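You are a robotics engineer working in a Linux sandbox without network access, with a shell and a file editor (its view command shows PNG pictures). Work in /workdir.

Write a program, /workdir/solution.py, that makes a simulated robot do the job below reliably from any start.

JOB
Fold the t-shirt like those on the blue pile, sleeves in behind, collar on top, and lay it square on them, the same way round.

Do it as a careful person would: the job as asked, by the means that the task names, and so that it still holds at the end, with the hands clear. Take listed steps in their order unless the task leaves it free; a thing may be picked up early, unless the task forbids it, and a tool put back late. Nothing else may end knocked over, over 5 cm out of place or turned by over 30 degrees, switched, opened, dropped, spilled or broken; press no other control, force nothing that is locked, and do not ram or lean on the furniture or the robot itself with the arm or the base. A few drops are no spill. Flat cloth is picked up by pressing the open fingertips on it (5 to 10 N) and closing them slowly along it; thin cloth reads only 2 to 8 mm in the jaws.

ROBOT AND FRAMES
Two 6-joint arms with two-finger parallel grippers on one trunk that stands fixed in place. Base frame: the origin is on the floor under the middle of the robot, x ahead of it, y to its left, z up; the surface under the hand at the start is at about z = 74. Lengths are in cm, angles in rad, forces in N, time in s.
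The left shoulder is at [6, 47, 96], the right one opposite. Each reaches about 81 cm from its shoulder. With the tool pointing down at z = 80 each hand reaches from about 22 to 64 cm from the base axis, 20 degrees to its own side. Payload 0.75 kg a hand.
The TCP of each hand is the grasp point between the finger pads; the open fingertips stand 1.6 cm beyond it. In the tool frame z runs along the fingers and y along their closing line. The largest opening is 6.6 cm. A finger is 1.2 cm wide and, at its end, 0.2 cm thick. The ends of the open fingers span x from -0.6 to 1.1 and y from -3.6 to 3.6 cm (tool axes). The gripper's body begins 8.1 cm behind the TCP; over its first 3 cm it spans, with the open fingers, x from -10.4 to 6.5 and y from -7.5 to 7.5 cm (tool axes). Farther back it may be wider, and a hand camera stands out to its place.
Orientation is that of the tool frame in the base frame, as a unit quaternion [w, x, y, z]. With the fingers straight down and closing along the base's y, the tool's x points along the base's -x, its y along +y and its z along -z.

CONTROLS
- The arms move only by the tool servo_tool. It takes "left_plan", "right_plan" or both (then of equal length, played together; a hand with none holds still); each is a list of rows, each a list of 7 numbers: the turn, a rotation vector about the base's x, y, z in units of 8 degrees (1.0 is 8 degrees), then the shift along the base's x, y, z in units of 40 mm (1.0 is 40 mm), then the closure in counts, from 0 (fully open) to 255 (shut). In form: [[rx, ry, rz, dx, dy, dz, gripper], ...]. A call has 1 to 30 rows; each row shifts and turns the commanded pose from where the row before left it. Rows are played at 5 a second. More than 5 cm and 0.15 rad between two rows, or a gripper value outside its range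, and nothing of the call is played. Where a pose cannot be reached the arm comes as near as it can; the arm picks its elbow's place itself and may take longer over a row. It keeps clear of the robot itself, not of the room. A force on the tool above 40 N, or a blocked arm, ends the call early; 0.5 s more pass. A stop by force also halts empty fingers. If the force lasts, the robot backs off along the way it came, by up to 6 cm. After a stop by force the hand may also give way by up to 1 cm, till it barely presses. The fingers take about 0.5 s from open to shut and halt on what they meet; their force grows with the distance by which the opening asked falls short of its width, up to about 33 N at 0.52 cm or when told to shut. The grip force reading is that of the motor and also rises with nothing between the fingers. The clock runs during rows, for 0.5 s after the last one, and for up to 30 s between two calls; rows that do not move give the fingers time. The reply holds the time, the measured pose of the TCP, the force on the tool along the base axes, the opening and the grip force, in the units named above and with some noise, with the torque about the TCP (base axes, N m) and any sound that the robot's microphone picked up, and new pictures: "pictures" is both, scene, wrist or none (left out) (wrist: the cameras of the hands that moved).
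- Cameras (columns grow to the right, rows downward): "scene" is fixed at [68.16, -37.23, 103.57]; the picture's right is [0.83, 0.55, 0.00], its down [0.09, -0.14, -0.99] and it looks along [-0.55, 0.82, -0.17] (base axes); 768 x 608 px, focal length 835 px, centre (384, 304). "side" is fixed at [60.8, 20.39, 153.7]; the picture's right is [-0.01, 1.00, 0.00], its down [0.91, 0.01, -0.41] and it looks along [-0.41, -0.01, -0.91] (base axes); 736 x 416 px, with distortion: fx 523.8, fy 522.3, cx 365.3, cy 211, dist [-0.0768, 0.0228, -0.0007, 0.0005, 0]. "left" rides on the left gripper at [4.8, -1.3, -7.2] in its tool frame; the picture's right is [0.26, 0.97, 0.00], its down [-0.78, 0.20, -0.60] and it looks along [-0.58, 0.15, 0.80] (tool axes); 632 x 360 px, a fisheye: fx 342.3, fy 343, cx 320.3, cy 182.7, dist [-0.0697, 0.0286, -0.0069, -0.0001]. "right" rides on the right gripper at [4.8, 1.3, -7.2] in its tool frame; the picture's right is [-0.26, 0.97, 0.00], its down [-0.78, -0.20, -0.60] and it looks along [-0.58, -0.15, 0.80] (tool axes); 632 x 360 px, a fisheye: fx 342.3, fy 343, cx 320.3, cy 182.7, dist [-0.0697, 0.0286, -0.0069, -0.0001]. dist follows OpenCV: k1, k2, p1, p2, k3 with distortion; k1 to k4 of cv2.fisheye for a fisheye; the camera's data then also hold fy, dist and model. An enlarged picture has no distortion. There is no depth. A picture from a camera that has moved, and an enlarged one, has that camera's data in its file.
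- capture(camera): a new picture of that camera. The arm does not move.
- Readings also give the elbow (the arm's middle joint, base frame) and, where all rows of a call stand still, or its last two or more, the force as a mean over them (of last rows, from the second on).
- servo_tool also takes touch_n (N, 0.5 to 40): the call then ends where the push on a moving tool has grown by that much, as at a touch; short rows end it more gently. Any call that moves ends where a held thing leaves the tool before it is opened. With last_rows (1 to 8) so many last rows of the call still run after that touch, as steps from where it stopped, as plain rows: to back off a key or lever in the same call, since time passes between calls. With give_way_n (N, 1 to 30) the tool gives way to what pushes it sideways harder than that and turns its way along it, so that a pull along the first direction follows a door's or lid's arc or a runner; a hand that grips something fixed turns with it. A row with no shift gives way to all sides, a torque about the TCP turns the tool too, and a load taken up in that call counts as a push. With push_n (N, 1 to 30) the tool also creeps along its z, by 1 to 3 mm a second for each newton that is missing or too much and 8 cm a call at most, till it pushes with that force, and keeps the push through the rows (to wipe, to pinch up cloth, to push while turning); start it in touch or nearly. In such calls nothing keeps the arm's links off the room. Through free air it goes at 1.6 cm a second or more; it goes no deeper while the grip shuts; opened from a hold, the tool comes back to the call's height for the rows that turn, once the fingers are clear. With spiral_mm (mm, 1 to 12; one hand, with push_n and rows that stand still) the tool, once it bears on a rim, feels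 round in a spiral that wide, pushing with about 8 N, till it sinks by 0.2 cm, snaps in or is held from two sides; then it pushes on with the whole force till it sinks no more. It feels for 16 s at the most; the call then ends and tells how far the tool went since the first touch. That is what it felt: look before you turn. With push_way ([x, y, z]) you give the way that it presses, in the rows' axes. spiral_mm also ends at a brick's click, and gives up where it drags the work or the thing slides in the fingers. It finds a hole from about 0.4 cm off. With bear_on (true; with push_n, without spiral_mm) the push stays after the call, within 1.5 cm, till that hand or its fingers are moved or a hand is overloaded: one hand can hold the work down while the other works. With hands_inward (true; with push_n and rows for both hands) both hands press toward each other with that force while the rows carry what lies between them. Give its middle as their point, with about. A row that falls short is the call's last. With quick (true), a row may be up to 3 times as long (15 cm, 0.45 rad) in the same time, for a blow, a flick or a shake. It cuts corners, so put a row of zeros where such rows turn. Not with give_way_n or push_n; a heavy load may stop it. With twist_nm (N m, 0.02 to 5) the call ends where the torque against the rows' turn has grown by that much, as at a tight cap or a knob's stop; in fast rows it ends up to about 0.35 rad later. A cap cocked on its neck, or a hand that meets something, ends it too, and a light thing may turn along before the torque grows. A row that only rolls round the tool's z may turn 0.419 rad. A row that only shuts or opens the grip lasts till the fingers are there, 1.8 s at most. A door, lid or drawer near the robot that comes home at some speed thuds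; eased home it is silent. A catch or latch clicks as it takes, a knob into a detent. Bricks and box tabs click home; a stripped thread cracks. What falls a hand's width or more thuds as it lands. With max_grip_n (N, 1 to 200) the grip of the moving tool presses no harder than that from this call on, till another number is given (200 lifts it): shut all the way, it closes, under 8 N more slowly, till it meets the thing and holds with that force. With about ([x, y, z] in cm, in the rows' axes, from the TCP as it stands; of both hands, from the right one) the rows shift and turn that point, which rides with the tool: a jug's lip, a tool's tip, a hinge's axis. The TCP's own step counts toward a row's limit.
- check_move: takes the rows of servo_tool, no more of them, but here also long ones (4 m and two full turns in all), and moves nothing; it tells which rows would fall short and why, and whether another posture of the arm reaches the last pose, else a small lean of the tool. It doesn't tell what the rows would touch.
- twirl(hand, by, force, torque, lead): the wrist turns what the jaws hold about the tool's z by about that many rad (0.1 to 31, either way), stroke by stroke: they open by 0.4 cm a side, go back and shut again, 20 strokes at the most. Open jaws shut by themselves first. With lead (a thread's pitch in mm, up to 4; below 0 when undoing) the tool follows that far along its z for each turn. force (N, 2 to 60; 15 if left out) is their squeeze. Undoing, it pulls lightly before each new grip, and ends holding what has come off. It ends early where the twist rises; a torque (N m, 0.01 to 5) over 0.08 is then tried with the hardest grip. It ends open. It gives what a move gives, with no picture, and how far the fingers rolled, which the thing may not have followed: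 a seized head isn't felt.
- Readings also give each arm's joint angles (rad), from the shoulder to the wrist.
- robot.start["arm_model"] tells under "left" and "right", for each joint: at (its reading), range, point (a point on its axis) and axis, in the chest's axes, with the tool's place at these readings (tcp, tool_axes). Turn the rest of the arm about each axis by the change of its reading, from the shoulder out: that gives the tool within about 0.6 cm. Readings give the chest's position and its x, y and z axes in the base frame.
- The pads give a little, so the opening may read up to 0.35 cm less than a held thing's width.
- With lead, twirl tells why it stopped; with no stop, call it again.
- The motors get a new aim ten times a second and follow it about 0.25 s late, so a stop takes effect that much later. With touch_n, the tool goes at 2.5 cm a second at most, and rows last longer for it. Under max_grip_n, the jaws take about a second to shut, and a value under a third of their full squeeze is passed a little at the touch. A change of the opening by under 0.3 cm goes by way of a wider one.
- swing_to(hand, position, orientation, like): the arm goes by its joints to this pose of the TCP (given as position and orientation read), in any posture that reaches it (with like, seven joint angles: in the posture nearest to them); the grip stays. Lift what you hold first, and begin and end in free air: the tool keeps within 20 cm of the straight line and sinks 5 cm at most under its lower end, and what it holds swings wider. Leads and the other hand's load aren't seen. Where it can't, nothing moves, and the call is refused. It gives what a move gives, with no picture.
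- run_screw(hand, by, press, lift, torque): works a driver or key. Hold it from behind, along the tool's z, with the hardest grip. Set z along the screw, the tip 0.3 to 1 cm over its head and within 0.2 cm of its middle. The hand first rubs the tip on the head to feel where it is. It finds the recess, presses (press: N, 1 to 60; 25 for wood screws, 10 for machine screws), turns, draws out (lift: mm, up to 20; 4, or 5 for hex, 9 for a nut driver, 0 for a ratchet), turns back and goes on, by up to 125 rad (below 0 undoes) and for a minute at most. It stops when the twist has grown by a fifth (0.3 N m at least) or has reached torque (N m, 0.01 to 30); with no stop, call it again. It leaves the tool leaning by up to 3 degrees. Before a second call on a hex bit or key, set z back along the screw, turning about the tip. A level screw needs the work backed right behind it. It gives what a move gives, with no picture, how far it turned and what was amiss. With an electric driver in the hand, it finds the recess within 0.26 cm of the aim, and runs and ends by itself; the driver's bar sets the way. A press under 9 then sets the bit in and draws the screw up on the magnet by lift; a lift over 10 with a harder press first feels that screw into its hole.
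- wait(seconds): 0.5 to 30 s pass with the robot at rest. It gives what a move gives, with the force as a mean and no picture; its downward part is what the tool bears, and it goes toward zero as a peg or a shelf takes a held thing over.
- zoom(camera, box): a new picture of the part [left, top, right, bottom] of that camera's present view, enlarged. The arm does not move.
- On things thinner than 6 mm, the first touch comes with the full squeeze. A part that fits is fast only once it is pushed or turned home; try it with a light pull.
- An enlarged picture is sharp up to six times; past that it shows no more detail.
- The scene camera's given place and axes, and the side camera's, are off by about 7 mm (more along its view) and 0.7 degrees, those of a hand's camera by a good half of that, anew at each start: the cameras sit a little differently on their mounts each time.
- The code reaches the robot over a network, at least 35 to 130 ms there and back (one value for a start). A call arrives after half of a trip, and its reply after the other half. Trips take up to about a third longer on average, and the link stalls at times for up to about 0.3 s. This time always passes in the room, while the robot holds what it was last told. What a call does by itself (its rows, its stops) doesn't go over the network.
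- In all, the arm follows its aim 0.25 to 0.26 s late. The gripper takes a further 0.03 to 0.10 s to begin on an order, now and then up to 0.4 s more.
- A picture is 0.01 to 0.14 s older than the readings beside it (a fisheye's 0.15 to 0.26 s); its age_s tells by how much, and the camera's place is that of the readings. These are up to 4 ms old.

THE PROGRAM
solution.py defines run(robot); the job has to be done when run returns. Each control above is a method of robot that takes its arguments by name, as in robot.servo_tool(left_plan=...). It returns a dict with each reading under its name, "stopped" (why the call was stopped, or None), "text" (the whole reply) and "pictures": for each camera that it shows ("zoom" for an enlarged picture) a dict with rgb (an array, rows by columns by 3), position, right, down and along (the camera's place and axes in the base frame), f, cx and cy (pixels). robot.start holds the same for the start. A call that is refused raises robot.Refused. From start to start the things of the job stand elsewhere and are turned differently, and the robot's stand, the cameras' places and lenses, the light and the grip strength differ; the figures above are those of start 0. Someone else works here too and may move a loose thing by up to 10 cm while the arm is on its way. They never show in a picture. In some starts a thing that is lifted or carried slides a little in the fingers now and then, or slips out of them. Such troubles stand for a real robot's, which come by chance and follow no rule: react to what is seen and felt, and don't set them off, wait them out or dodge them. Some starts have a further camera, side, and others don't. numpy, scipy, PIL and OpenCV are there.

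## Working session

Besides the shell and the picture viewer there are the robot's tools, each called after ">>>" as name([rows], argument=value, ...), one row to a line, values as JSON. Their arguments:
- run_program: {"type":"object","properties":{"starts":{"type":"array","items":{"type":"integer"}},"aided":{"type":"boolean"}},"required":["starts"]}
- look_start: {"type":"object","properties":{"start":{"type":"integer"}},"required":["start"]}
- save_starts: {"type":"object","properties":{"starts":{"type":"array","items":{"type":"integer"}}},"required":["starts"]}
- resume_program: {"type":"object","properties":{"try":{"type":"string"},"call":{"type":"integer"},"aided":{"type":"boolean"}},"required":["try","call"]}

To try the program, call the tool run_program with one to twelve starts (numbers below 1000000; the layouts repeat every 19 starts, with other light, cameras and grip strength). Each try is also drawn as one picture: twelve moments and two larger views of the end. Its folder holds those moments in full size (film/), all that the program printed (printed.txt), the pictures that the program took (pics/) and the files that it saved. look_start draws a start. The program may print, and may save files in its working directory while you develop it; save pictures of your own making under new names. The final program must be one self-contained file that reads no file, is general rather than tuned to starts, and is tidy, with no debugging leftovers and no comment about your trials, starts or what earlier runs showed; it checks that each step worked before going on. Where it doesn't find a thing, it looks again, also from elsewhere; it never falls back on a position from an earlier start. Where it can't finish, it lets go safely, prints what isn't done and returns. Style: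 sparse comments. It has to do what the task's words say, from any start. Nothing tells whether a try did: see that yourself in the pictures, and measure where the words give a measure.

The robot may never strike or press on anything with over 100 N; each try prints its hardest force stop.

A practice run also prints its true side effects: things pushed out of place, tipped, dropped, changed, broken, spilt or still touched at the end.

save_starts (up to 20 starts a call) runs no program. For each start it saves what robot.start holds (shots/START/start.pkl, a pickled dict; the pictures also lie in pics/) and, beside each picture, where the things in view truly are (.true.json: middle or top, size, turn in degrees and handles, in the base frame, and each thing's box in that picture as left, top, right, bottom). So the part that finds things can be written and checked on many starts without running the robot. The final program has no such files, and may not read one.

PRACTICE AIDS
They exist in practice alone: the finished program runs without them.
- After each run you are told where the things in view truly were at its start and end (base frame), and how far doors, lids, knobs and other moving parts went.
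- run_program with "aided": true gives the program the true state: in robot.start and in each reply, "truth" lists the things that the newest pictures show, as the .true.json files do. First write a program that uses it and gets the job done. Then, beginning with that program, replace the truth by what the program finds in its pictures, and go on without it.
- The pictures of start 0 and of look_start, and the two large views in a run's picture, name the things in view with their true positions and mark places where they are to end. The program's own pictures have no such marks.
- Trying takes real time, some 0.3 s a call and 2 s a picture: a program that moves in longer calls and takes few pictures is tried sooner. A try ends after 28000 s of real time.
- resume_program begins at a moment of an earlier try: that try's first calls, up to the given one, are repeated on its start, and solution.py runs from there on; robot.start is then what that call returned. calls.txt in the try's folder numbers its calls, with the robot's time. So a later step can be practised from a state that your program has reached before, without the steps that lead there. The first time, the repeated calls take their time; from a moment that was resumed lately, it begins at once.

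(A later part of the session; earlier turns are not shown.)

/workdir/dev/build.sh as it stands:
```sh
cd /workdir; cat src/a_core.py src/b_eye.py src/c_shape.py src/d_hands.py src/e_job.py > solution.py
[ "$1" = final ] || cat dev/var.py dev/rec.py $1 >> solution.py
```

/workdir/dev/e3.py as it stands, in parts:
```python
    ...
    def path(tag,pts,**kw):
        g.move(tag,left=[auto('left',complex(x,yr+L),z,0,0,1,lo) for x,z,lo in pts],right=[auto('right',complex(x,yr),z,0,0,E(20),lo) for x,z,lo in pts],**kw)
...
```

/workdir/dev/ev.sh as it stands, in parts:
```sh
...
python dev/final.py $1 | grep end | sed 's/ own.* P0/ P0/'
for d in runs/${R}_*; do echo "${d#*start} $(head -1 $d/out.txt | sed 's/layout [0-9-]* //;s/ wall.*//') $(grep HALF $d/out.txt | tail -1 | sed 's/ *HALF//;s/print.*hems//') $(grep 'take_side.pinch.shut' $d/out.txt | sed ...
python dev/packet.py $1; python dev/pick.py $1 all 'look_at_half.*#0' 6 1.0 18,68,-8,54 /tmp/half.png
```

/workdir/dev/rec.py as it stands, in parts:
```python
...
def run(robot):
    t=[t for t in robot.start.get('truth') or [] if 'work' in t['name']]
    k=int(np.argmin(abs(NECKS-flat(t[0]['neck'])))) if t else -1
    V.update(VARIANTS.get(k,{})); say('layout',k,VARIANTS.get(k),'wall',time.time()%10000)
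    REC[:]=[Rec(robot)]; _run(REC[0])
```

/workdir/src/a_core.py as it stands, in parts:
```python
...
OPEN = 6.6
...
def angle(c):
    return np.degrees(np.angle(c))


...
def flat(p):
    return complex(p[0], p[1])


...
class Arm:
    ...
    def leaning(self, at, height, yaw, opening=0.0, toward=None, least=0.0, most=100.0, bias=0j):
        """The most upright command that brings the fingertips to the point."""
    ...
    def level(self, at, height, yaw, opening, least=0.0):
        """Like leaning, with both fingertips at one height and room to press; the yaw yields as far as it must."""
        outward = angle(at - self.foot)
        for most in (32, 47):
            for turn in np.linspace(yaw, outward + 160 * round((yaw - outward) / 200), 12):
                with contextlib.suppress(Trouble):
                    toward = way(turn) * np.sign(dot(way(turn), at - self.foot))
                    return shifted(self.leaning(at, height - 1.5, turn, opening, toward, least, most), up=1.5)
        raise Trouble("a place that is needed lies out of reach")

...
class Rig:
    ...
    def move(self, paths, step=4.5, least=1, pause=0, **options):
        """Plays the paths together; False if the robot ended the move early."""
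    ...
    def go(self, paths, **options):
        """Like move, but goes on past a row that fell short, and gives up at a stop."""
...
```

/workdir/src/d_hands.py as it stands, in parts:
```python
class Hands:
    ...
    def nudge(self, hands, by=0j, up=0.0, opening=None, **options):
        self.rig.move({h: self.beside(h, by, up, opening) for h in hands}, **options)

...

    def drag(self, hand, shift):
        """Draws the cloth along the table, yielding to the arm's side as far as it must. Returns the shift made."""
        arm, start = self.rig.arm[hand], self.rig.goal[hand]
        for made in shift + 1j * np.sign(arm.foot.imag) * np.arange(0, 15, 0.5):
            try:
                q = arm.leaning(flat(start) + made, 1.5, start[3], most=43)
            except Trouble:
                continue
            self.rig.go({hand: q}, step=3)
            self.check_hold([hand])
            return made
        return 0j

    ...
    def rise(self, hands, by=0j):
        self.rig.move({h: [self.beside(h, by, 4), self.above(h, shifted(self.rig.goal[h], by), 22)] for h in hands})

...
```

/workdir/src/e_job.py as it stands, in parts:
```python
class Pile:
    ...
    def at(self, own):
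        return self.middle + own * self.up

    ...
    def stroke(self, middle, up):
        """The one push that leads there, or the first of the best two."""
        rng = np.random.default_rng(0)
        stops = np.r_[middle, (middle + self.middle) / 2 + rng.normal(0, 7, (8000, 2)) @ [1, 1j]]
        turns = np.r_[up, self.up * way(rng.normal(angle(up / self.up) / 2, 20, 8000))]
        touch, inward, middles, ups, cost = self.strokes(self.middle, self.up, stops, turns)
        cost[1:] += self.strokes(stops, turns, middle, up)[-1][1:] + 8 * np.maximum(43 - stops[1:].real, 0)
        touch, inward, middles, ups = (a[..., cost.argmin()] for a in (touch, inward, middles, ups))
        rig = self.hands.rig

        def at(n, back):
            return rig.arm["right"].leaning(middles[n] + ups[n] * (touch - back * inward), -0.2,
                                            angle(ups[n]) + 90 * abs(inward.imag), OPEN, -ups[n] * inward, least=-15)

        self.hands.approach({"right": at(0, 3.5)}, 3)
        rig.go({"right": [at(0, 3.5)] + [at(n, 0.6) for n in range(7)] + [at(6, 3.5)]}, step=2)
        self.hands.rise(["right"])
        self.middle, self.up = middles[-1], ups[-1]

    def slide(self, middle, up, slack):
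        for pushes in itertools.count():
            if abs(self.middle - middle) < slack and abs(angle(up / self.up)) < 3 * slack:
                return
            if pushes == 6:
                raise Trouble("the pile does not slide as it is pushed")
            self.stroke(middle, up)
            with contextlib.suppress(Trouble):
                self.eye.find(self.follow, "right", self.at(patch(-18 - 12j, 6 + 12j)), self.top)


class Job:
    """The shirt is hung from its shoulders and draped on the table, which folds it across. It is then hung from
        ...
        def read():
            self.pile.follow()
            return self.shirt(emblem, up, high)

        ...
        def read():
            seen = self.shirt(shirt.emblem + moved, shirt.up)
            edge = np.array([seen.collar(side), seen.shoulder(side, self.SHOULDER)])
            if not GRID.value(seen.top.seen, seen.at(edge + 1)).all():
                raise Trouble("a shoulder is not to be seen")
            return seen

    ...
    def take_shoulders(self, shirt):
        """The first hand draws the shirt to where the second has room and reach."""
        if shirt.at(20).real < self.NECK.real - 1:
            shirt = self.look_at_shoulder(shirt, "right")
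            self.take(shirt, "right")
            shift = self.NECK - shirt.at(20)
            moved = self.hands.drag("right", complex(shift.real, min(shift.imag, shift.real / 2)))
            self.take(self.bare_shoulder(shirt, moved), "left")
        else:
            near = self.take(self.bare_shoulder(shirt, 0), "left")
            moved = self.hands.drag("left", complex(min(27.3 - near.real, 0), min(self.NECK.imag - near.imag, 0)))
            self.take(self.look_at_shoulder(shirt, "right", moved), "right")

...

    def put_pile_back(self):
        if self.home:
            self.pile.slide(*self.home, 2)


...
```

```bash
cd /workdir && python - <<'EOF'
import re
def sub(f,a,b):
    s=open(f).read(); assert s.count(a)==1,(f,a,s.count(a)); open(f,'w').write(s.replace(a,b))
sub('src/a_core.py','for most in (32, 47):','for most in (32, 38, 47):')
sub('src/d_hands.py','def drag(self, hand, shift):','def drag(self, hand, shift, height=1.5):')
sub('src/d_hands.py','q = arm.leaning(flat(start) + made, 1.5, start[3], most=43)','q = arm.leaning(flat(start) + made, height, start[3], most=43)')
sub('src/e_job.py','complex(min(27.3 - near.real, 0), min(self.NECK.imag - near.imag, 0)))','complex(min(V["dx"] - near.real, 0), min(self.NECK.imag - near.imag, 0)), V["dz"])')
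sub('src/e_job.py','''(touch - back * inward), -0.2,''','''(touch - back * inward), 0.5,''')
sub('src/e_job.py','''        rig.go({"right": [at(0, 3.5)] + [at(n, 0.6) for n in range(7)] + [at(6, 3.5)]}, step=2)
        self.hands.rise(["right"])
        self.middle, self.up = middles[-1], ups[-1]
''','''        path = [at(n, 0.6) for n in range(len(ups))]
        rig.move({"right": [at(0, 3.5)] + path}, step=2)
        reached = np.linalg.norm((path - rig.goal["right"])[:, :2], axis=1).argmin()
        self.middle, self.up = middles[reached], ups[reached]
        self.hands.nudge(["right"], -3 * inward * self.up)
        self.hands.rise(["right"])
''')
EOF
cat > dev/var.py <<'EOF'


V=dict(stretch=3.8,tw=0,brush=1,drag=15.5,f_in=2.3,h_in=2.5,stretch2=2.5,curl=-10,pat_in=4,pat_z=.5,pat_lean=-20,d_l=11,d_h=-3,r_l=-1,r_h=-1,dx=24.5,dz=6,pat2=0,bite=3.5)
VARIANTS={
0:dict(bite=4.5),
1:dict(pat2=1),
2:dict(bite=4.5,pat2=1),
3:dict(),
5:dict(bite=4.5),
6:dict(bite=4.5,pat2=1),
8:dict(),
9:dict(pat2=1),
13:dict(bite=4.5,pat2=1),
15:dict(bite=4.5),
16:dict(pat2=1),
18:dict(),
}
EOF
sed -n '/def pat/,/rise/p' src/e_job.py; cat dev/dry.py | head -40
```

```text
    def pat(self):
        """Presses the side fold that was draped, which stands highest."""
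        pile, arm = self.pile, self.rig.arm["right"]
        spots = [arm.leaning(pile.at(along - 1j * (pile.width / 2 - V["pat_in"])), pile.top + V["pat_z"], angle(1j * pile.up), OPEN,
                             1j * pile.up, least=V["pat_lean"]) for along in (7, -3, -13)]
        self.hands.approach({"right": spots[0]}, 8)
        self.rig.move({"right": [shifted(q, up=up) for q in spots for up in (8, 0, 0, 8)]}, step=3)
        self.hands.rise(["right"])


# dry run: the folded shapes are made up
V['pics']=0
Hands.held=lambda s,h:0.8
def fake(first,neck,up,L):
    g=Garment.__new__(Garment); g.origin=g.emblem=neck-22.2*up; g.up=up; c=(GRID.cells-neck)/up; g.cells=GRID.cells[(c.real<np.minimum(1.8,1.8-(abs(c.imag)-7)*.45))&(c.real>-L)&(abs(c.imag)<23.5)]; g.flap_tip=lambda side:1.4-7j
    class T: seen=np.ones(GRID.cells.shape,bool)
    g.top=T; g.print=first.print; return g
_g3=Eye.garment
def garment3(self,*a,**k):
    w=where()
    if 'find_things' in w:
        g=_g3(self,*a,**k)
        if not hasattr(self,'first'): self.first=g; self.n=0
        return g
    if 'take_sh' in w:
        self.n+=1; n=self.first.at(22.2); return fake(self.first,complex(max(n.real,48.5) if self.n==1 else 46.5,min(n.imag,-15)),self.first.up,65)
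    return fake(self.first,25.5+22j,-1+0j,35)
Eye.garment=garment3
Pile.follow=lambda s:0
Pile.grow=lambda s,x:True
_bar=Hands.bar
def bar2(self,hold,middle,heading,height,tilt):
    l,r=_bar(self,hold,middle,heading,height,tilt); d=abs((flat(l)+flat(r))/2-middle)
    say('      bar',np.round(middle,1),'%.0f h=%.1f'%(heading,height),'lean %d/%d'%(np.hypot(*l[4:6]),np.hypot(*r[4:6])),'yaw %d/%d'%(l[3],r[3]),'!!%d'%d if d>1.5 else ''); return l,r
Hands.bar=bar2
```

```bash
cd /workdir && cat > dev/sub.py <<'EOF'
def sub(f,a,b):
    s=open(f).read(); assert s.count(a)==1,(f,a,s.count(a)); open(f,'w').write(s.replace(a,b))
EOF
python - <<'EOF'
import sys; sys.path.insert(0,'dev')
from sub import sub
sub('src/e_job.py','''        rig.move({"right": [at(0, 3.5)] + path}, step=2)
''','''        with contextlib.suppress(Trouble):
            rig.go({"right": [at(0, 3.5)] + path}, step=2)
''')
sub('src/e_job.py','''pile.width / 2 - V["pat_in"])), pile.top + V["pat_z"], angle(1j * pile.up), OPEN,
                             1j * pile.up, least=V["pat_lean"]) for along in (7, -3, -13)]''','''pile.width / 2 - inside)), pile.top + V["pat_z"], angle(1j * pile.up), OPEN,
                             1j * pile.up, least=V["pat_lean"]) for along, inside in [(7, 4), (-3, 4), (-13, 4)] + V["pat2"] * [(-12, 8.5), (-2, 8.5)]]''')
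sub('dev/rec.py',"V.update(VARIANTS.get(k,{}));","V.update(VARIANTS.get(k,{})); Job.SHOULDER_BITE=V['bite'];")
EOF
sh dev/build.sh dev/dry.py; timeout 550 python dev/fake.py 16_97 16_96 16_113 16_95 | tail; grep -c . /tmp/f/out.txt; grep 'TROUBLE\|STOP\|layout\|shoulders.drag\|take.pinch.shut' /tmp/f/out.txt | cut -c1-130
```

```text
16_97 192.40000000000003 6.440820217132568
16_96 186.60000000000002 6.561645030975342
16_113 171.60000000000002 6.473155498504639
16_95 190.40000000000003 6.8364527225494385
524
layout 2 {'bite': 4.5, 'pat2': 1} wall 2336.9775891304016
33 take_shoulders.take.pinch.shut t=27/4 l p=[ 30.2 -11.7  -0.6] yaw=80 ln=16 err=[ 0. -0.  0.] F=[ 0.  0. 10.] op=0.33
34 take_shoulders.drag t=28/4 l p=[ 24.4 -13.1   6.3] yaw=82 ln=13 err=[ 0. -0.  0.] F=[0 0 0] op=0.33
43 take_shoulders.take.pinch.shut t=40/4 r p=[64.8 -9.4 -0.3] yaw=56 ln=34 err=[ 0.  0. -0.] F=[0. 0. 9.] op=0.33
layout 1 {'pat2': 1} wall 2343.44709444046
34 take_shoulders.take.pinch.shut t=27/4 l p=[ 33.8 -12.5  -0.5] yaw=78 ln=28 err=[ 0. -0.  0.] F=[ 0.  0. 10.] op=0.33
35 take_shoulders.drag t=29/4 l p=[ 24.6 -13.6   6.9] yaw=80 ln=15 err=[ 0. -0.  0.] F=[0 0 0] op=0.33
44 take_shoulders.take.pinch.shut t=40/4 r p=[ 64.9 -10.7  -0.4] yaw=34 ln=31 err=[ 0. -0. -0.] F=[ 0.  0. 10.] op=0.33
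layout 18 {} wall 2350.0748369693756
33 take_shoulders.take.pinch.shut t=26/4 l p=[30.7 -9.9 -0.6] yaw=75 ln=11 err=[ 0. -0.  0.] F=[ 0.  0. 11.] op=0.33
34 take_shoulders.drag t=28/4 l p=[ 24.4 -12.5   6.4] yaw=74 ln=11 err=[ 0. -0.  0.] F=[0 0 0] op=0.33
43 take_shoulders.take.pinch.shut t=39/5 r p=[64.1 -9.5 -0.3] yaw=54 ln=34 err=[ 0.  0. -0.] F=[ 0.  0. 10.] op=0.33
layout 0 {'bite': 4.5} wall 2356.5602412223816
35 take_shoulders.take.pinch.shut t=30/4 r p=[ 67.2 -12.   -0.4] yaw=37 ln=35 err=[ 0.  0. -0.] F=[ 0.  0. 10.] op=0.33
36 take_shoulders.drag t=30/4 r p=[ 66.8 -12.4   1.8] yaw=39 ln=29 err=[ 0. -0. -0.] F=[0 0 0] op=0.33
45 take_shoulders.take.pinch.shut t=41/4 l p=[29.2 -7.7 -0.5] yaw=71 ln=3 err=[ 0. -0.  0.] F=[0. 0. 8.] op=0.33
```

```bash
cd /workdir && sh dev/build.sh && mkdir -p old/r17 && cp src/* dev/var.py old/r17/ && python -c "import solution"
```

```text
(no output)
```

>>> run_program(starts=[114,115,116,117,119,120,122,123,127,129,130,132], aided=true)

```text
start 114: the program ran to its end; ended at 271 s after 235 calls; force stops 1, the hardest at 40 N; side effects: none; picture: runs/017_start114/film.png
truly, at the start (base frame, cm): blue work t-shirt middle [47.1, 19.2, 74.7], its own corners (two of the hem, then the upper outer ends) [[48.1, 29.9, 76.7], [31.4, 47.8, 74.2], [40.4, 10.3, 77.1], [58.8, -0.5, 76.2]], the middle of its top edge [42.9, -10.5, 74.2], 67% lying open
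truly, at the end (base frame, cm): blue work t-shirt middle [44.0, -41.5, 79.1], its own corners (two of the hem, then the upper outer ends) [[55.7, -37.7, 78.0], [54.6, -46.5, 78.9], [49.2, -39.9, 78.0], [43.8, -33.7, 78.5]], the middle of its top edge [62.8, -45.2, 78.1], 31% lying open; folded blue t-shirt middle [45.4, -41.2, 76.9], turned -104.0 degrees
truly, parts that move: mailer left inner wall turns from 90 (shut) to 0 (open) degrees: -0 at the start, -0 to -0 on the way, -0 at the end; mailer left wall top turns from 90 (shut) to 0 (open) degrees: -0 at the start, -0 to -0 on the way, -0 at the end; mailer left outer wall turns from 90 (shut) to 0 (open) degrees: -0 at the start, -0 to -0 on the way, -0 at the end; mailer left front ear turns from 90 (shut) to 0 (open) degrees: -0 at the start, -0 to -0 on the way, -0 at the end; mailer left back ear turns from 90 (shut) to 0 (open) degrees: 0 at the start, 0 to 0 on the way, 0 at the end; mailer left lid wing turns from 90 (shut) to 0 (open) degrees: 0 at the start, 0 to 0 on the way, 0 at the end

start 115: the program ran to its end; ended at 232 s after 211 calls; force stops 0; side effects: none; picture: runs/017_start115/film.png
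truly, at the start (base frame, cm): blue work t-shirt middle [51.6, 13.2, 74.7], its own corners (two of the hem, then the upper outer ends) [[51.1, 23.9, 76.7], [31.9, 39.3, 74.2], [46.3, 3.5, 77.1], [66.1, -4.6, 76.2]], the middle of its top edge [51.7, -16.8, 74.2], 67% lying open
truly, at the end (base frame, cm): blue work t-shirt middle [49.5, -41.8, 78.9], its own corners (two of the hem, then the upper outer ends) [[64.5, -35.9, 78.1], [59.3, -42.9, 78.1], [51.0, -40.5, 78.0], [48.3, -34.8, 78.0]], the middle of its top edge [68.5, -44.6, 78.1], 32% lying open; folded blue t-shirt middle [52.1, -42.5, 76.9], turned -97.0 degrees
truly, parts that move: mailer left inner wall turns from 90 (shut) to 0 (open) degrees: -0 at the start, -0 to -0 on the way, -0 at the end; mailer left wall top turns from 90 (shut) to 0 (open) degrees: -0 at the start, -0 to -0 on the way, -0 at the end; mailer left outer wall turns from 90 (shut) to 0 (open) degrees: -0 at the start, -0 to -0 on the way, -0 at the end; mailer left front ear turns from 90 (shut) to 0 (open) degrees: -0 at the start, -0 to -0 on the way, -0 at the end; mailer left lid wing turns from 90 (shut) to 0 (open) degrees: 0 at the start, 0 to 0 on the way, 0 at the end

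start 116: the program ran to its end; ended at 259 s after 219 calls; force stops 1, the hardest at 40 N; side effects: none; picture: runs/017_start116/film.png
truly, at the start (base frame, cm): blue work t-shirt middle [47.2, 14.1, 74.7], its own corners (two of the hem, then the upper outer ends) [[46.3, 24.8, 76.7], [26.6, 39.4, 74.2], [42.3, 4.2, 77.1], [62.4, -3.1, 76.2]], the middle of its top edge [48.6, -15.9, 74.2], 67% lying open
truly, at the end (base frame, cm): blue work t-shirt middle [46.9, -40.5, 79.0], its own corners (two of the hem, then the upper outer ends) [[60.3, -29.1, 78.1], [56.0, -37.3, 79.3], [45.8, -34.8, 78.0], [54.3, -39.7, 79.2]], the middle of its top edge [65.4, -38.7, 78.1], 29% lying open
truly, parts that move: mailer left inner wall turns from 90 (shut) to 0 (open) degrees: -0 at the start, -0 to -0 on the way, -0 at the end; mailer left lid wing turns from 90 (shut) to 0 (open) degrees: 0 at the start, 0 to 0 on the way, 0 at the end

start 117: the program ran to its end; ended at 278 s after 252 calls; force stops 3, the hardest at 40 N; side effects: shop pile was pushed out of place; picture: runs/017_start117/film.png
truly, at the start (base frame, cm): blue work t-shirt middle [51.9, 12.0, 74.7], its own corners (two of the hem, then the upper outer ends) [[50.5, 22.6, 76.7], [30.2, 36.4, 74.2], [47.4, 1.9, 77.1], [67.8, -4.5, 76.2]], the middle of its top edge [54.6, -17.9, 74.2], 67% lying open
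truly, at the end (base frame, cm): blue work t-shirt middle [40.6, -43.9, 79.1], its own corners (two of the hem, then the upper outer ends) [[55.6, -39.9, 78.4], [53.2, -52.7, 78.3], [44.0, -40.0, 78.2], [45.0, -43.8, 78.8]], the middle of its top edge [58.3, -46.5, 78.1], 29% lying open; folded blue t-shirt middle [42.7, -43.7, 76.9], turned -101.0 degrees
truly, parts that move: mailer left inner wall turns from 90 (shut) to 0 (open) degrees: -0 at the start, -0 to -0 on the way, -0 at the end; mailer left front ear turns from 90 (shut) to 0 (open) degrees: -0 at the start, -0 to -0 on the way, -0 at the end

start 119: the program ran to its end; ended at 211 s after 174 calls; force stops 1, the hardest at 40 N; side effects: none; picture: runs/017_start119/film.png
truly, at the start (base frame, cm): blue work t-shirt middle [47.9, 11.4, 74.7], its own corners (two of the hem, then the upper outer ends) [[49.0, 22.1, 76.7], [32.5, 40.2, 74.2], [41.1, 2.6, 77.1], [59.4, -8.5, 76.2]], the middle of its top edge [43.3, -18.3, 74.2], 67% lying open; folded blue t-shirt middle [44.9, -42.0, 76.9], turned -105.0 degrees
truly, at the end (base frame, cm): blue work t-shirt middle [44.8, 23.6, 74.9], its own corners (two of the hem, then the upper outer ends) [[30.0, 2.8, 75.0], [32.0, 48.0, 74.2], [42.0, 44.1, 74.5], [45.3, -2.5, 74.2]], the middle of its top edge [26.7, 22.3, 74.2], 46% lying open; folded blue t-shirt middle [43.7, -41.1, 76.9], turned -99.0 degrees
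truly, parts that move: mailer left inner wall turns from 90 (shut) to 0 (open) degrees: -0 at the start, -0 to -0 on the way, -0 at the end; mailer left outer wall turns from 90 (shut) to 0 (open) degrees: -0 at the start, -0 to -0 on the way, -0 at the end; mailer left front ear turns from 90 (shut) to 0 (open) degrees: -0 at the start, -0 to -0 on the way, -0 at the end; mailer left wall top turns from 90 (shut) to 0 (open) degrees: -0 at the start, -0 to -0 on the way, -0 at the end; mailer left back ear turns from 90 (shut) to 0 (open) degrees: 0 at the start, 0 to 0 on the way, 0 at the end; mailer left lid wing turns from 90 (shut) to 0 (open) degrees: 0 at the start, 0 to 0 on the way, 0 at the end
Not done: folding the shirt onto the pile; the pile does not slide as it is pushed.

start 120: the program ran to its end; ended at 231 s after 209 calls; force stops 0; side effects: none; picture: runs/017_start120/film.png
truly, at the start (base frame, cm): blue work t-shirt middle [50.5, 10.0, 74.7], its own corners (two of the hem, then the upper outer ends) [[50.5, 20.7, 76.7], [32.2, 37.0, 74.2], [44.7, 0.5, 77.1], [64.0, -8.6, 76.2]], the middle of its top edge [49.1, -20.0, 74.2], 67% lying open
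truly, at the end (base frame, cm): blue work t-shirt middle [51.2, -44.1, 79.0], its own corners (two of the hem, then the upper outer ends) [[67.1, -35.8, 78.1], [62.4, -43.8, 79.0], [53.3, -42.4, 78.0], [55.1, -47.5, 78.9]], the middle of its top edge [69.3, -44.2, 78.1], 30% lying open; folded blue t-shirt middle [53.3, -43.6, 76.9], turned -94.0 degrees
truly, parts that move: mailer left inner wall turns from 90 (shut) to 0 (open) degrees: -0 at the start, -0 to -0 on the way, -0 at the end; mailer left wall top turns from 90 (shut) to 0 (open) degrees: -0 at the start, -0 to -0 on the way, -0 at the end; mailer left outer wall turns from 90 (shut) to 0 (open) degrees: -0 at the start, -0 to -0 on the way, -0 at the end; mailer left back ear turns from 90 (shut) to 0 (open) degrees: 0 at the start, 0 to 0 on the way, 0 at the end; mailer left lid wing turns from 90 (shut) to 0 (open) degrees: 0 at the start, 0 to 0 on the way, 0 at the end; mailer left front ear turns from 90 (shut) to 0 (open) degrees: -0 at the start, -0 to -0 on the way, -0 at the end
Not done: folding the shirt onto the pile; it does not lie square.

start 122: the program ran to its end; ended at 260 s after 224 calls; force stops 2, the hardest at 40 N; side effects: none; picture: runs/017_start122/film.png
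truly, at the start (base frame, cm): blue work t-shirt middle [49.6, 12.6, 74.7], its own corners (two of the hem, then the upper outer ends) [[48.9, 23.3, 76.7], [29.5, 38.3, 74.2], [44.5, 2.8, 77.1], [64.4, -4.9, 76.2]], the middle of its top edge [50.3, -17.4, 74.2], 67% lying open
truly, at the end (base frame, cm): blue work t-shirt middle [40.0, -42.1, 78.9], its own corners (two of the hem, then the upper outer ends) [[56.0, -40.1, 78.1], [51.1, -45.8, 78.1], [41.8, -37.8, 78.0], [44.3, -44.0, 78.5]], the middle of its top edge [57.2, -47.4, 78.1], 30% lying open; folded blue t-shirt middle [43.2, -43.5, 76.9], turned -102.0 degrees; folded blue t-shirt middle [43.4, -43.1, 74.9], turned -105.0 degrees
truly, parts that move: mailer left inner wall turns from 90 (shut) to 0 (open) degrees: -0 at the start, -0 to -0 on the way, -0 at the end; mailer left wall top turns from 90 (shut) to 0 (open) degrees: -0 at the start, -0 to -0 on the way, -0 at the end; mailer left outer wall turns from 90 (shut) to 0 (open) degrees: -0 at the start, -0 to -0 on the way, -0 at the end; mailer left front ear turns from 90 (shut) to 0 (open) degrees: -0 at the start, -0 to -0 on the way, -0 at the end

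start 123: the program ran to its end; ended at 248 s after 208 calls; force stops 0; side effects: none; picture: runs/017_start123/film.png
truly, at the start (base frame, cm): blue work t-shirt middle [47.0, 15.9, 74.7], its own corners (two of the hem, then the upper outer ends) [[48.0, 26.6, 76.7], [31.4, 44.6, 74.2], [40.3, 7.1, 77.1], [58.6, -3.9, 76.2]], the middle of its top edge [42.7, -13.8, 74.2], 68% lying open
truly, at the end (base frame, cm): blue work t-shirt middle [43.7, -44.4, 79.0], its own corners (two of the hem, then the upper outer ends) [[55.0, -33.8, 78.3], [57.4, -45.7, 78.7], [44.9, -39.4, 78.0], [50.9, -43.0, 79.0]], the middle of its top edge [60.2, -38.9, 78.1], 30% lying open; folded blue t-shirt middle [45.2, -43.9, 76.9], turned -69.0 degrees
truly, parts that move: mailer left inner wall turns from 90 (shut) to 0 (open) degrees: -0 at the start, -0 to -0 on the way, -0 at the end; mailer left wall top turns from 90 (shut) to 0 (open) degrees: -0 at the start, -0 to -0 on the way, -0 at the end; mailer left outer wall turns from 90 (shut) to 0 (open) degrees: -0 at the start, -0 to -0 on the way, -0 at the end; mailer left front ear turns from 90 (shut) to 0 (open) degrees: -0 at the start, -0 to -0 on the way, -0 at the end; mailer lid turns from 90 (shut) to 0 (open) degrees: -0 at the start, -0 to -0 on the way, -0 at the end

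start 127: the program ran to its end; ended at 295 s after 244 calls; force stops 2, the hardest at 40 N; side effects: none; picture: runs/017_start127/film.png
truly, at the start (base frame, cm): blue work t-shirt middle [45.2, 13.7, 74.7], its own corners (two of the hem, then the upper outer ends) [[44.3, 24.4, 76.7], [24.6, 39.0, 74.2], [40.3, 3.8, 77.1], [60.4, -3.5, 76.2]], the middle of its top edge [46.6, -16.3, 74.2], 67% lying open; folded blue t-shirt middle [45.2, -43.3, 76.9], turned -91.0 degrees
truly, at the end (base frame, cm): blue work t-shirt middle [41.9, -42.8, 79.0], its own corners (two of the hem, then the upper outer ends) [[55.8, -32.2, 78.1], [49.8, -39.8, 78.1], [40.4, -40.4, 78.0], [46.4, -43.7, 79.6]], the middle of its top edge [61.1, -43.5, 78.1], 30% lying open; folded blue t-shirt middle [44.6, -43.6, 76.9], turned -86.0 degrees
truly, parts that move: mailer left inner wall turns from 90 (shut) to 0 (open) degrees: -0 at the start, -0 to -0 on the way, -0 at the end; mailer left outer wall turns from 90 (shut) to 0 (open) degrees: -0 at the start, -0 to -0 on the way, -0 at the end; mailer left front ear turns from 90 (shut) to 0 (open) degrees: -0 at the start, -0 to -0 on the way, -0 at the end

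start 129: the program ran to its end; ended at 214 s after 176 calls; force stops 5, the hardest at 40 N; side effects: none; picture: runs/017_start129/film.png
truly, at the start (base frame, cm): blue work t-shirt middle [47.8, 13.0, 74.7], its own corners (two of the hem, then the upper outer ends) [[46.4, 23.6, 76.7], [25.9, 37.2, 74.2], [43.4, 2.8, 77.1], [63.8, -3.5, 76.2]], the middle of its top edge [50.6, -16.9, 74.2], 67% lying open
truly, at the end (base frame, cm): blue work t-shirt middle [44.7, 24.3, 75.0], its own corners (two of the hem, then the upper outer ends) [[29.4, 2.6, 75.2], [33.4, 48.1, 74.2], [45.1, 46.3, 74.6], [46.3, -0.7, 76.5]], the middle of its top edge [26.2, 23.0, 74.2], 46% lying open
truly, parts that move: mailer left inner wall turns from 90 (shut) to 0 (open) degrees: -0 at the start, -0 to -0 on the way, -0 at the end; mailer left wall top turns from 90 (shut) to 0 (open) degrees: -0 at the start, -0 to -0 on the way, -0 at the end; mailer left outer wall turns from 90 (shut) to 0 (open) degrees: -0 at the start, -0 to -0 on the way, -0 at the end; mailer left front ear turns from 90 (shut) to 0 (open) degrees: -0 at the start, -0 to -0 on the way, -0 at the end; mailer front wall turns from 90 (shut) to 0 (open) degrees: 0 at the start, 0 to 0 on the way, 0 at the end; mailer lid turns from 90 (shut) to 0 (open) degrees: -0 at the start, -0 to -0 on the way, -0 at the end
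Not done: folding the shirt onto the pile; the pile does not slide as it is pushed.

start 130: the program ran to its end; ended at 256 s after 222 calls; force stops 1, the hardest at 40 N; side effects: none; picture: runs/017_start130/film.png
truly, at the start (base frame, cm): blue work t-shirt middle [46.4, 13.5, 74.7], its own corners (two of the hem, then the upper outer ends) [[45.2, 24.2, 76.7], [25.1, 38.3, 74.2], [41.7, 3.5, 77.1], [62.0, -3.3, 76.2]], the middle of its top edge [48.5, -16.4, 74.2], 68% lying open
truly, at the end (base frame, cm): blue work t-shirt middle [47.7, -43.7, 78.9], its own corners (two of the hem, then the upper outer ends) [[61.3, -36.2, 78.0], [59.8, -45.2, 78.0], [49.7, -39.7, 78.0], [53.5, -46.3, 78.7]], the middle of its top edge [65.7, -41.8, 78.1], 30% lying open; folded blue t-shirt middle [50.5, -43.7, 76.9], turned -85.0 degrees
truly, parts that move: mailer left inner wall turns from 90 (shut) to 0 (open) degrees: -0 at the start, -0 to -0 on the way, -0 at the end; mailer left wall top turns from 90 (shut) to 0 (open) degrees: -0 at the start, -0 to -0 on the way, -0 at the end; mailer left outer wall turns from 90 (shut) to 0 (open) degrees: -0 at the start, -0 to -0 on the way, -0 at the end; mailer left front ear turns from 90 (shut) to 0 (open) degrees: -0 at the start, -0 to -0 on the way, -0 at the end

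start 132: the program ran to its end; ended at 252 s after 228 calls; force stops 1, the hardest at 40 N; side effects: none; picture: runs/017_start132/film.png
truly, at the start (base frame, cm): blue work t-shirt middle [47.7, 16.0, 74.7], its own corners (two of the hem, then the upper outer ends) [[47.0, 26.7, 76.7], [27.5, 41.7, 74.2], [42.6, 6.2, 77.1], [62.6, -1.5, 76.2]], the middle of its top edge [48.5, -14.0, 74.2], 67% lying open; folded blue t-shirt middle [43.3, -40.7, 76.9], turned -88.0 degrees
truly, at the end (base frame, cm): blue work t-shirt middle [41.0, -39.3, 79.0], its own corners (two of the hem, then the upper outer ends) [[54.0, -34.4, 78.4], [53.3, -48.4, 78.4], [45.5, -37.5, 78.8], [47.0, -38.5, 79.4]], the middle of its top edge [59.2, -37.9, 78.1], 31% lying open
truly, parts that move: mailer left inner wall turns from 90 (shut) to 0 (open) degrees: -0 at the start, -0 to -0 on the way, -0 at the end; mailer left wall top turns from 90 (shut) to 0 (open) degrees: -0 at the start, -0 to -0 on the way, -0 at the end; mailer left outer wall turns from 90 (shut) to 0 (open) degrees: -0 at the start, -0 to -0 on the way, -0 at the end; mailer left front ear turns from 90 (shut) to 0 (open) degrees: -0 at the start, -0 to -0 on the way, -0 at the end; mailer left back ear turns from 90 (shut) to 0 (open) degrees: 0 at the start, 0 to 0 on the way, 0 at the end; mailer front wall turns from 90 (shut) to 0 (open) degrees: 0 at the start, 0 to 0 on the way, 0 at the end; mailer left lid wing turns from 90 (shut) to 0 (open) degrees: 0 at the start, 0 to 0 on the way, 0 at the end; mailer lid turns from 90 (shut) to 0 (open) degrees: -0 at the start, -0 to -0 on the way, -0 at the end
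```

```bash
cd /workdir; for s in 119 129 117; do echo == $s; grep 'stroke \|stroke.nudge\|STOP\|P0\|P1\|seen.*follow' runs/017_start$s/out.txt | sed 's/(the readings.*//;s/put_pile_back/back/;s/ op=.*//;s/t=[0-9/]* //' | cut -c1-130 | awk '/P[01] /{k=$1; last[k]=$0; next} /follow/{print last["P0"], last["P1"]; next} {print}' | uniq; done
```

```text
== 119
    P0 centre=[44.9,-42.3,74.9] yaw=-107.0 tilt=0     P1 centre=[44.9,-42.0,76.9] yaw=-105.0 tilt=0
101 slide.stroke r p=[ 33.5 -35.8   1.4] yaw=39 ln=8 err=[-0.1 -0.5  0.9] F=[ 2.  1. -0.]
   STOP stopped in row 16 (right hand): the force on the tool passed its limit at 40 N 
103 slide.stroke r p=[ 30.9 -37.8   1.1] yaw=39 ln=7 err=[-0.3 -0.6  0.6] F=[ 4.  2. -3.]
    P0 centre=[48.2,-32.9,74.9] yaw=-145.0 tilt=0     P1 centre=[49.6,-32.6,76.9] yaw=-143.0 tilt=0
110 slide.stroke r p=[ 40.9 -45.5   1.4] yaw=40 ln=14 err=[-0.7 -1.   0.8] F=[-8. -2.  6.]
112 slide.stroke r p=[ 38.8 -46.7   0.9] yaw=40 ln=13 err=[-0.4 -0.3  0.4] F=[ 4. -0. -3.]
    P0 centre=[48.5,-32.7,74.9] yaw=-145.0 tilt=0     P1 centre=[49.8,-32.4,76.9] yaw=-143.0 tilt=0
119 slide.stroke r p=[ 40.1 -43.8   1.3] yaw=40 ln=13 err=[-0.6 -0.9  0.8] F=[-6. -3.  5.]
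121 slide.stroke r p=[ 38.1 -45.1   1. ] yaw=41 ln=13 err=[-0.3 -0.4  0.5] F=[ 5. -1. -4.]
    P0 centre=[48.7,-32.4,74.9] yaw=-144.0 tilt=0     P1 centre=[50.0,-32.1,76.9] yaw=-142.0 tilt=0
128 slide.stroke r p=[ 39.7 -42.8   1.2] yaw=41 ln=13 err=[-0.6 -0.8  0.7] F=[-7. -3.  6.]
130 slide.stroke r p=[ 37.4 -44.1   0.9] yaw=42 ln=13 err=[-0.5 -0.3  0.3] F=[ 4.  0. -3.]
    P0 centre=[48.9,-32.2,74.9] yaw=-143.0 tilt=0     P1 centre=[50.2,-32.0,76.9] yaw=-142.0 tilt=0
137 slide.stroke r p=[ 39.3 -42.3   1.2] yaw=41 ln=13 err=[-0.8 -0.8  0.7] F=[-4. -1.  2.]
139 slide.stroke r p=[ 37.4 -43.7   0.8] yaw=42 ln=13 err=[-0.3 -0.4  0.3] F=[ 3. -1. -3.]
    P0 centre=[48.9,-32.2,74.9] yaw=-143.0 tilt=0     P1 centre=[50.2,-31.9,76.9] yaw=-142.0 tilt=0
146 slide.stroke r p=[ 39.4 -42.1   1.2] yaw=41 ln=14 err=[-0.6 -0.9  0.7] F=[-8. -2.  5.]
148 slide.stroke r p=[ 37.3 -43.6   0.9] yaw=42 ln=13 err=[-0.3 -0.5  0.3] F=[ 4.  0. -3.]
    P0 centre=[49.0,-32.1,74.9] yaw=-143.0 tilt=0     P1 centre=[50.3,-31.9,76.9] yaw=-141.0 tilt=0
155 back.slide.stroke r p=[ 38.  -26.7   0.5] yaw=78 ln=18 err=[-0.7 -0.6 -0.1] F=[ 5.  4. -4.]
157 back.slide.stroke r p=[ 38.8 -24.    1.2] yaw=78 ln=17 err=[-0.6 -0.8  0.6] F=[-3. -4.  1.]
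    P0 centre=[42.4,-43.6,74.9] yaw=-107.0 tilt=0     P1 centre=[42.4,-43.8,76.9] yaw=-104.0 tilt=0
166 back.slide.stroke r p=[ 40.6 -55.4   1.4] yaw=82 ln=13 err=[-0.7 -1.6  0.9] F=[-7. -4. 12.]
168 back.slide.stroke r p=[ 40.3 -57.    1.1] yaw=84 ln=13 err=[-0.5 -0.2  0.6] F=[-5.  1.  2.]
    P0 centre=[43.6,-42.0,74.9] yaw=-102.0 tilt=0     P1 centre=[43.7,-41.1,76.9] yaw=-99.0 tilt=0
== 129
    P0 centre=[42.2,-47.1,74.9] yaw=-87.0 tilt=0     P1 centre=[41.7,-46.9,76.9] yaw=-84.0 tilt=0
97 slide.stroke r p=[ 36.7 -49.3   1.2] yaw=86 ln=15 err=[-0.5 -0.2  0.5] F=[ 3. -3. -1.]
99 slide.stroke r p=[ 36.2 -51.9   1.3] yaw=86 ln=15 err=[-0.6  0.3  0.6] F=[-1.  1. -2.]
    P0 centre=[42.9,-35.7,74.9] yaw=-94.0 tilt=0     P1 centre=[42.3,-34.7,76.9] yaw=-92.0 tilt=0
108 slide.stroke r p=[ 30.6 -40.9   1.7] yaw=72 ln=15 err=[ 0.3 -0.6  1. ] F=[-2.  0.  1.]
   STOP stopped in row 13 (right hand): the force on the tool passed its limit at 40 N 
110 slide.stroke r p=[ 29.9 -43.5   1.6] yaw=72 ln=15 err=[ 0.5 -0.4  0.9] F=[ 2. -0. -3.]
    P0 centre=[44.2,-29.7,74.9] yaw=-109.0 tilt=0     P1 centre=[44.4,-29.5,76.9] yaw=-108.0 tilt=0
117 slide.stroke r p=[ 29.8 -37.9   1.9] yaw=65 ln=14 err=[0. 0. 0.] F=[3. 0. 0.]
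   STOP stopped in row 9 (right hand): the force on the tool passed its limit at 40 N 
119 slide.stroke r p=[ 28.4 -40.7   1.7] yaw=65 ln=14 err=[-0.2 -0.  -0.2] F=[ 3.  1. -3.]
    P0 centre=[44.9,-28.3,74.9] yaw=-113.0 tilt=0     P1 centre=[45.3,-28.2,76.9] yaw=-113.0 tilt=0
126 slide.stroke r p=[ 60.  -22.    0.3] yaw=62 ln=0 err=[-0.4  0.2 -0.6] F=[-8. -3.  2.]
128 slide.stroke r p=[ 60.8 -21.6   0.3] yaw=62 ln=3 err=[-0.1 -0.2 -0.6] F=[-8. -4.  1.]
   STOP stopped in row 1 (right hand): the force on the tool passed its limit at 40 N 
    P0 centre=[43.9,-30.0,74.9] yaw=-120.0 tilt=0     P1 centre=[43.7,-30.8,76.9] yaw=-121.0 tilt=0
135 slide.stroke r p=[ 29.2 -35.5   1.4] yaw=53 ln=7 err=[ 0.2 -0.3  0.7] F=[-1. -2.  8.]
   STOP stopped in row 10 (right hand): the force on the tool passed its limit at 40 N 
137 slide.stroke r p=[ 27.2 -37.8   1.3] yaw=53 ln=6 err=[ 0.2 -0.3  0.5] F=[ 3.  2. -3.]
    P0 centre=[44.7,-28.6,74.9] yaw=-125.0 tilt=0     P1 centre=[44.9,-29.1,76.9] yaw=-127.0 tilt=0
146 slide.stroke r p=[ 29.9 -31.4   1.6] yaw=44 ln=9 err=[ 0.4 -0.4  0.8] F=[ 2.  2. -1.]
   STOP stopped in row 11 (right hand): the force on the tool passed its limit at 40 N 
148 slide.stroke r p=[ 27.9 -33.5   1.4] yaw=44 ln=9 err=[ 0.5 -0.4  0.6] F=[ 1.  1. -2.]
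    P0 centre=[46.0,-26.7,74.9] yaw=-133.0 tilt=0     P1 centre=[46.5,-27.1,76.9] yaw=-135.0 tilt=0
157 back.slide.stroke r p=[ 37.5 -16.7   1.5] yaw=70 ln=14 err=[ 0.4 -0.1  0.7] F=[4. 7. 3.]
159 back.slide.stroke r p=[ 38.4 -14.8   1.3] yaw=70 ln=15 err=[ 0.3 -1.   0.6] F=[-4. -4.  2.]
    P0 centre=[42.7,-33.7,74.9] yaw=-111.0 tilt=0     P1 centre=[42.5,-34.9,76.9] yaw=-112.0 tilt=0
168 back.slide.stroke r p=[ 32.4 -33.    1.6] yaw=97 ln=15 err=[0.5 0.2 0.9] F=[2. 8. 7.]
170 back.slide.stroke r p=[ 31.9 -31.1   1.6] yaw=97 ln=15 err=[ 0.4 -0.8  0.8] F=[-4. -2.  1.]
    P0 centre=[41.5,-46.3,74.9] yaw=-85.0 tilt=0     P1 centre=[41.4,-47.5,76.9] yaw=-86.0 tilt=0
== 117
    P0 centre=[43.0,-44.9,74.9] yaw=-101.0 tilt=0     P1 centre=[42.6,-43.8,76.9] yaw=-98.0 tilt=0
97 slide.stroke r p=[ 40.5 -49.5   2. ] yaw=75 ln=17 err=[ 0.  -2.   1.2] F=[ 1. -8. 13.]
99 slide.stroke r p=[ 39.8 -50.5   1.8] yaw=76 ln=17 err=[-0.1 -0.1  1. ] F=[-0.  0.  1.]
    P0 centre=[45.7,-35.9,74.9] yaw=-104.0 tilt=0     P1 centre=[45.6,-34.9,76.9] yaw=-101.0 tilt=0
108 slide.stroke r p=[ 31.8 -44.6   1.8] yaw=67 ln=16 err=[ 0.  -0.4  1. ] F=[-4.  0.  0.]
   STOP stopped in row 8 (right hand): the force on the tool passed its limit at 40 N 
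110 slide.stroke r p=[ 31.2 -47.4   1.7] yaw=67 ln=17 err=[ 0.5 -0.4  1. ] F=[ 2. -0. -3.]
    P0 centre=[45.9,-33.2,74.9] yaw=-111.0 tilt=0     P1 centre=[46.2,-33.0,76.9] yaw=-109.0 tilt=0
121 slide.stroke r p=[ 30.6 -40.8   2.2] yaw=57 ln=15 err=[0. 0. 0.] F=[2. 0. 1.]
   STOP stopped in row 9 (right hand): the force on the tool passed its limit at 40 N 
123 slide.stroke r p=[ 29.  -43.5   1.9] yaw=57 ln=14 err=[-0.3  0.  -0.3] F=[ 3.  1. -3.]
    P0 centre=[46.5,-32.1,74.9] yaw=-116.0 tilt=0     P1 centre=[47.2,-31.8,76.9] yaw=-115.0 tilt=0
132 slide.stroke r p=[ 31.2 -25.6   0.6] yaw=29 ln=12 err=[-0.7 -0.6 -0.2] F=[-3. -2.  3.]
134 slide.stroke r p=[ 29.3 -26.7   0.4] yaw=28 ln=12 err=[-0.1 -0.2 -0.4] F=[ 5.  2. -1.]
    P0 centre=[50.3,-28.1,74.9] yaw=-145.0 tilt=0     P1 centre=[51.8,-27.8,76.9] yaw=-145.0 tilt=0
145 slide.stroke r p=[ 55.6 -42.7   0.4] yaw=-66 ln=17 err=[ 0.5 -3.  -0.5] F=[ 8. -6.  7.]
147 slide.stroke r p=[ 55.8 -42.3   0.4] yaw=-63 ln=18 err=[-0.7 -0.  -0.4] F=[-8. -0.  4.]
    P0 centre=[47.8,-24.5,74.9] yaw=-154.0 tilt=0     P1 centre=[50.6,-23.1,76.9] yaw=-159.0 tilt=0
156 slide.stroke r p=[ 58.1 -10.7   0.5] yaw=26 ln=14 err=[ 1.1 -1.3 -0.4] F=[8. 3. 6.]
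158 slide.stroke r p=[ 58.3 -10.1   0.5] yaw=26 ln=14 err=[ 0.5 -1.1 -0.4] F=[10.  8.  1.]
   STOP stopped in row 1 (right hand): the force on the tool passed its limit at 40 N 
    P0 centre=[47.1,-24.9,74.9] yaw=-153.0 tilt=0     P1 centre=[47.2,-25.5,76.9] yaw=-153.0 tilt=0
231 back.slide.stroke r p=[ 33.  -18.4   1.9] yaw=-48 ln=12 err=[0.1 0.5 1.1] F=[-0. 10.  9.]
233 back.slide.stroke r p=[ 32.4 -18.5   1.7] yaw=-49 ln=13 err=[ 1.5 -1.7  1. ] F=[ 1. -5.  9.]
    P0 centre=[49.1,-28.4,74.9] yaw=-141.0 tilt=0     P1 centre=[49.5,-29.6,76.9] yaw=-140.0 tilt=0
244 back.slide.stroke r p=[ 37.5 -27.4   1.9] yaw=79 ln=10 err=[1.1 0.4 1.2] F=[ 7.  8. 12.]
246 back.slide.stroke r p=[ 37.5 -27.3   1.8] yaw=80 ln=13 err=[ 0.7 -2.5  1.1] F=[-14. -12.  32.]
    P0 centre=[43.2,-38.1,74.9] yaw=-111.0 tilt=0     P1 centre=[42.7,-43.7,76.9] yaw=-101.0 tilt=0
```

```bash
cd /workdir && cat dev/pick.py; python - <<'EOF'
import pickle,cv2,numpy as np
def load(d):
    o=[]
    with open(d+'/log.pkl','rb') as f:
        while True:
            try:o.append(pickle.load(f))
            except EOFError:return o
ims=[]
for d,n in (('016_start96',100),('016_start104',102),('016_start95',102),('017_start129',109),('017_start119',111),('017_start119',102)):
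    e=[e for e in load('runs/'+d) if e['n']==n][0]; im=cv2.imdecode(e['pic']['jpg'],1); cv2.putText(im,d+' '+e['tag'],(5,20),0,.6,(0,0,255),2); ims.append(im)
cv2.imwrite('/tmp/a.png',np.vstack([np.hstack(ims[i:i+2]) for i in (0,2,4)]))
EOF
```

```text
import sys,cv2,glob,numpy as np,os,re
# usage: run starts 'tag#index,...' cols scale crop : picks maps by their tag in out.txt
run=int(sys.argv[1]); cols=int(sys.argv[4]); sc=float(sys.argv[5]); ims=[]
x0,x1,y0,y1=map(int,sys.argv[6].split(',')) if len(sys.argv)>6 else (16,84,-40,60)
D={d.split('start')[1]:d for d in glob.glob('runs/%03d_*'%run)}
S=sys.argv[2].split(',') if sys.argv[2]!='all' else sorted(D,key=lambda s:int(s.split('_')[0]))
for s in S:
    L=[l.split() for l in open(D[s]+'/out.txt') if l.startswith('MAP')]
    for k in sys.argv[3].split(','):
        tag,i=k.split('#'); c=[l[1] for l in L if re.fullmatch(tag,l[2] if len(l)>2 else '')]
        try: n=c[int(i)]
        except IndexError: continue
        im=cv2.imread(D[s]+'/map%s.jpg'%n)[(90-x1)*5:(90-x0)*5,(66-y1)*5:(66-y0)*5]; im=cv2.resize(im,None,fx=sc,fy=sc,interpolation=cv2.INTER_AREA if sc<1 else cv2.INTER_CUBIC); cv2.putText(im,f'{s}:{n}',(4,14),0,.5,(0,0,255),1); ims.append(im)
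while len(ims)%cols: ims.append(ims[0]*0)
cv2.imwrite(sys.argv[7] if len(sys.argv)>7 else 'pics/o.png',np.vstack([np.hstack(ims[i:i+cols]) for i in range(0,len(ims),cols)]))
```

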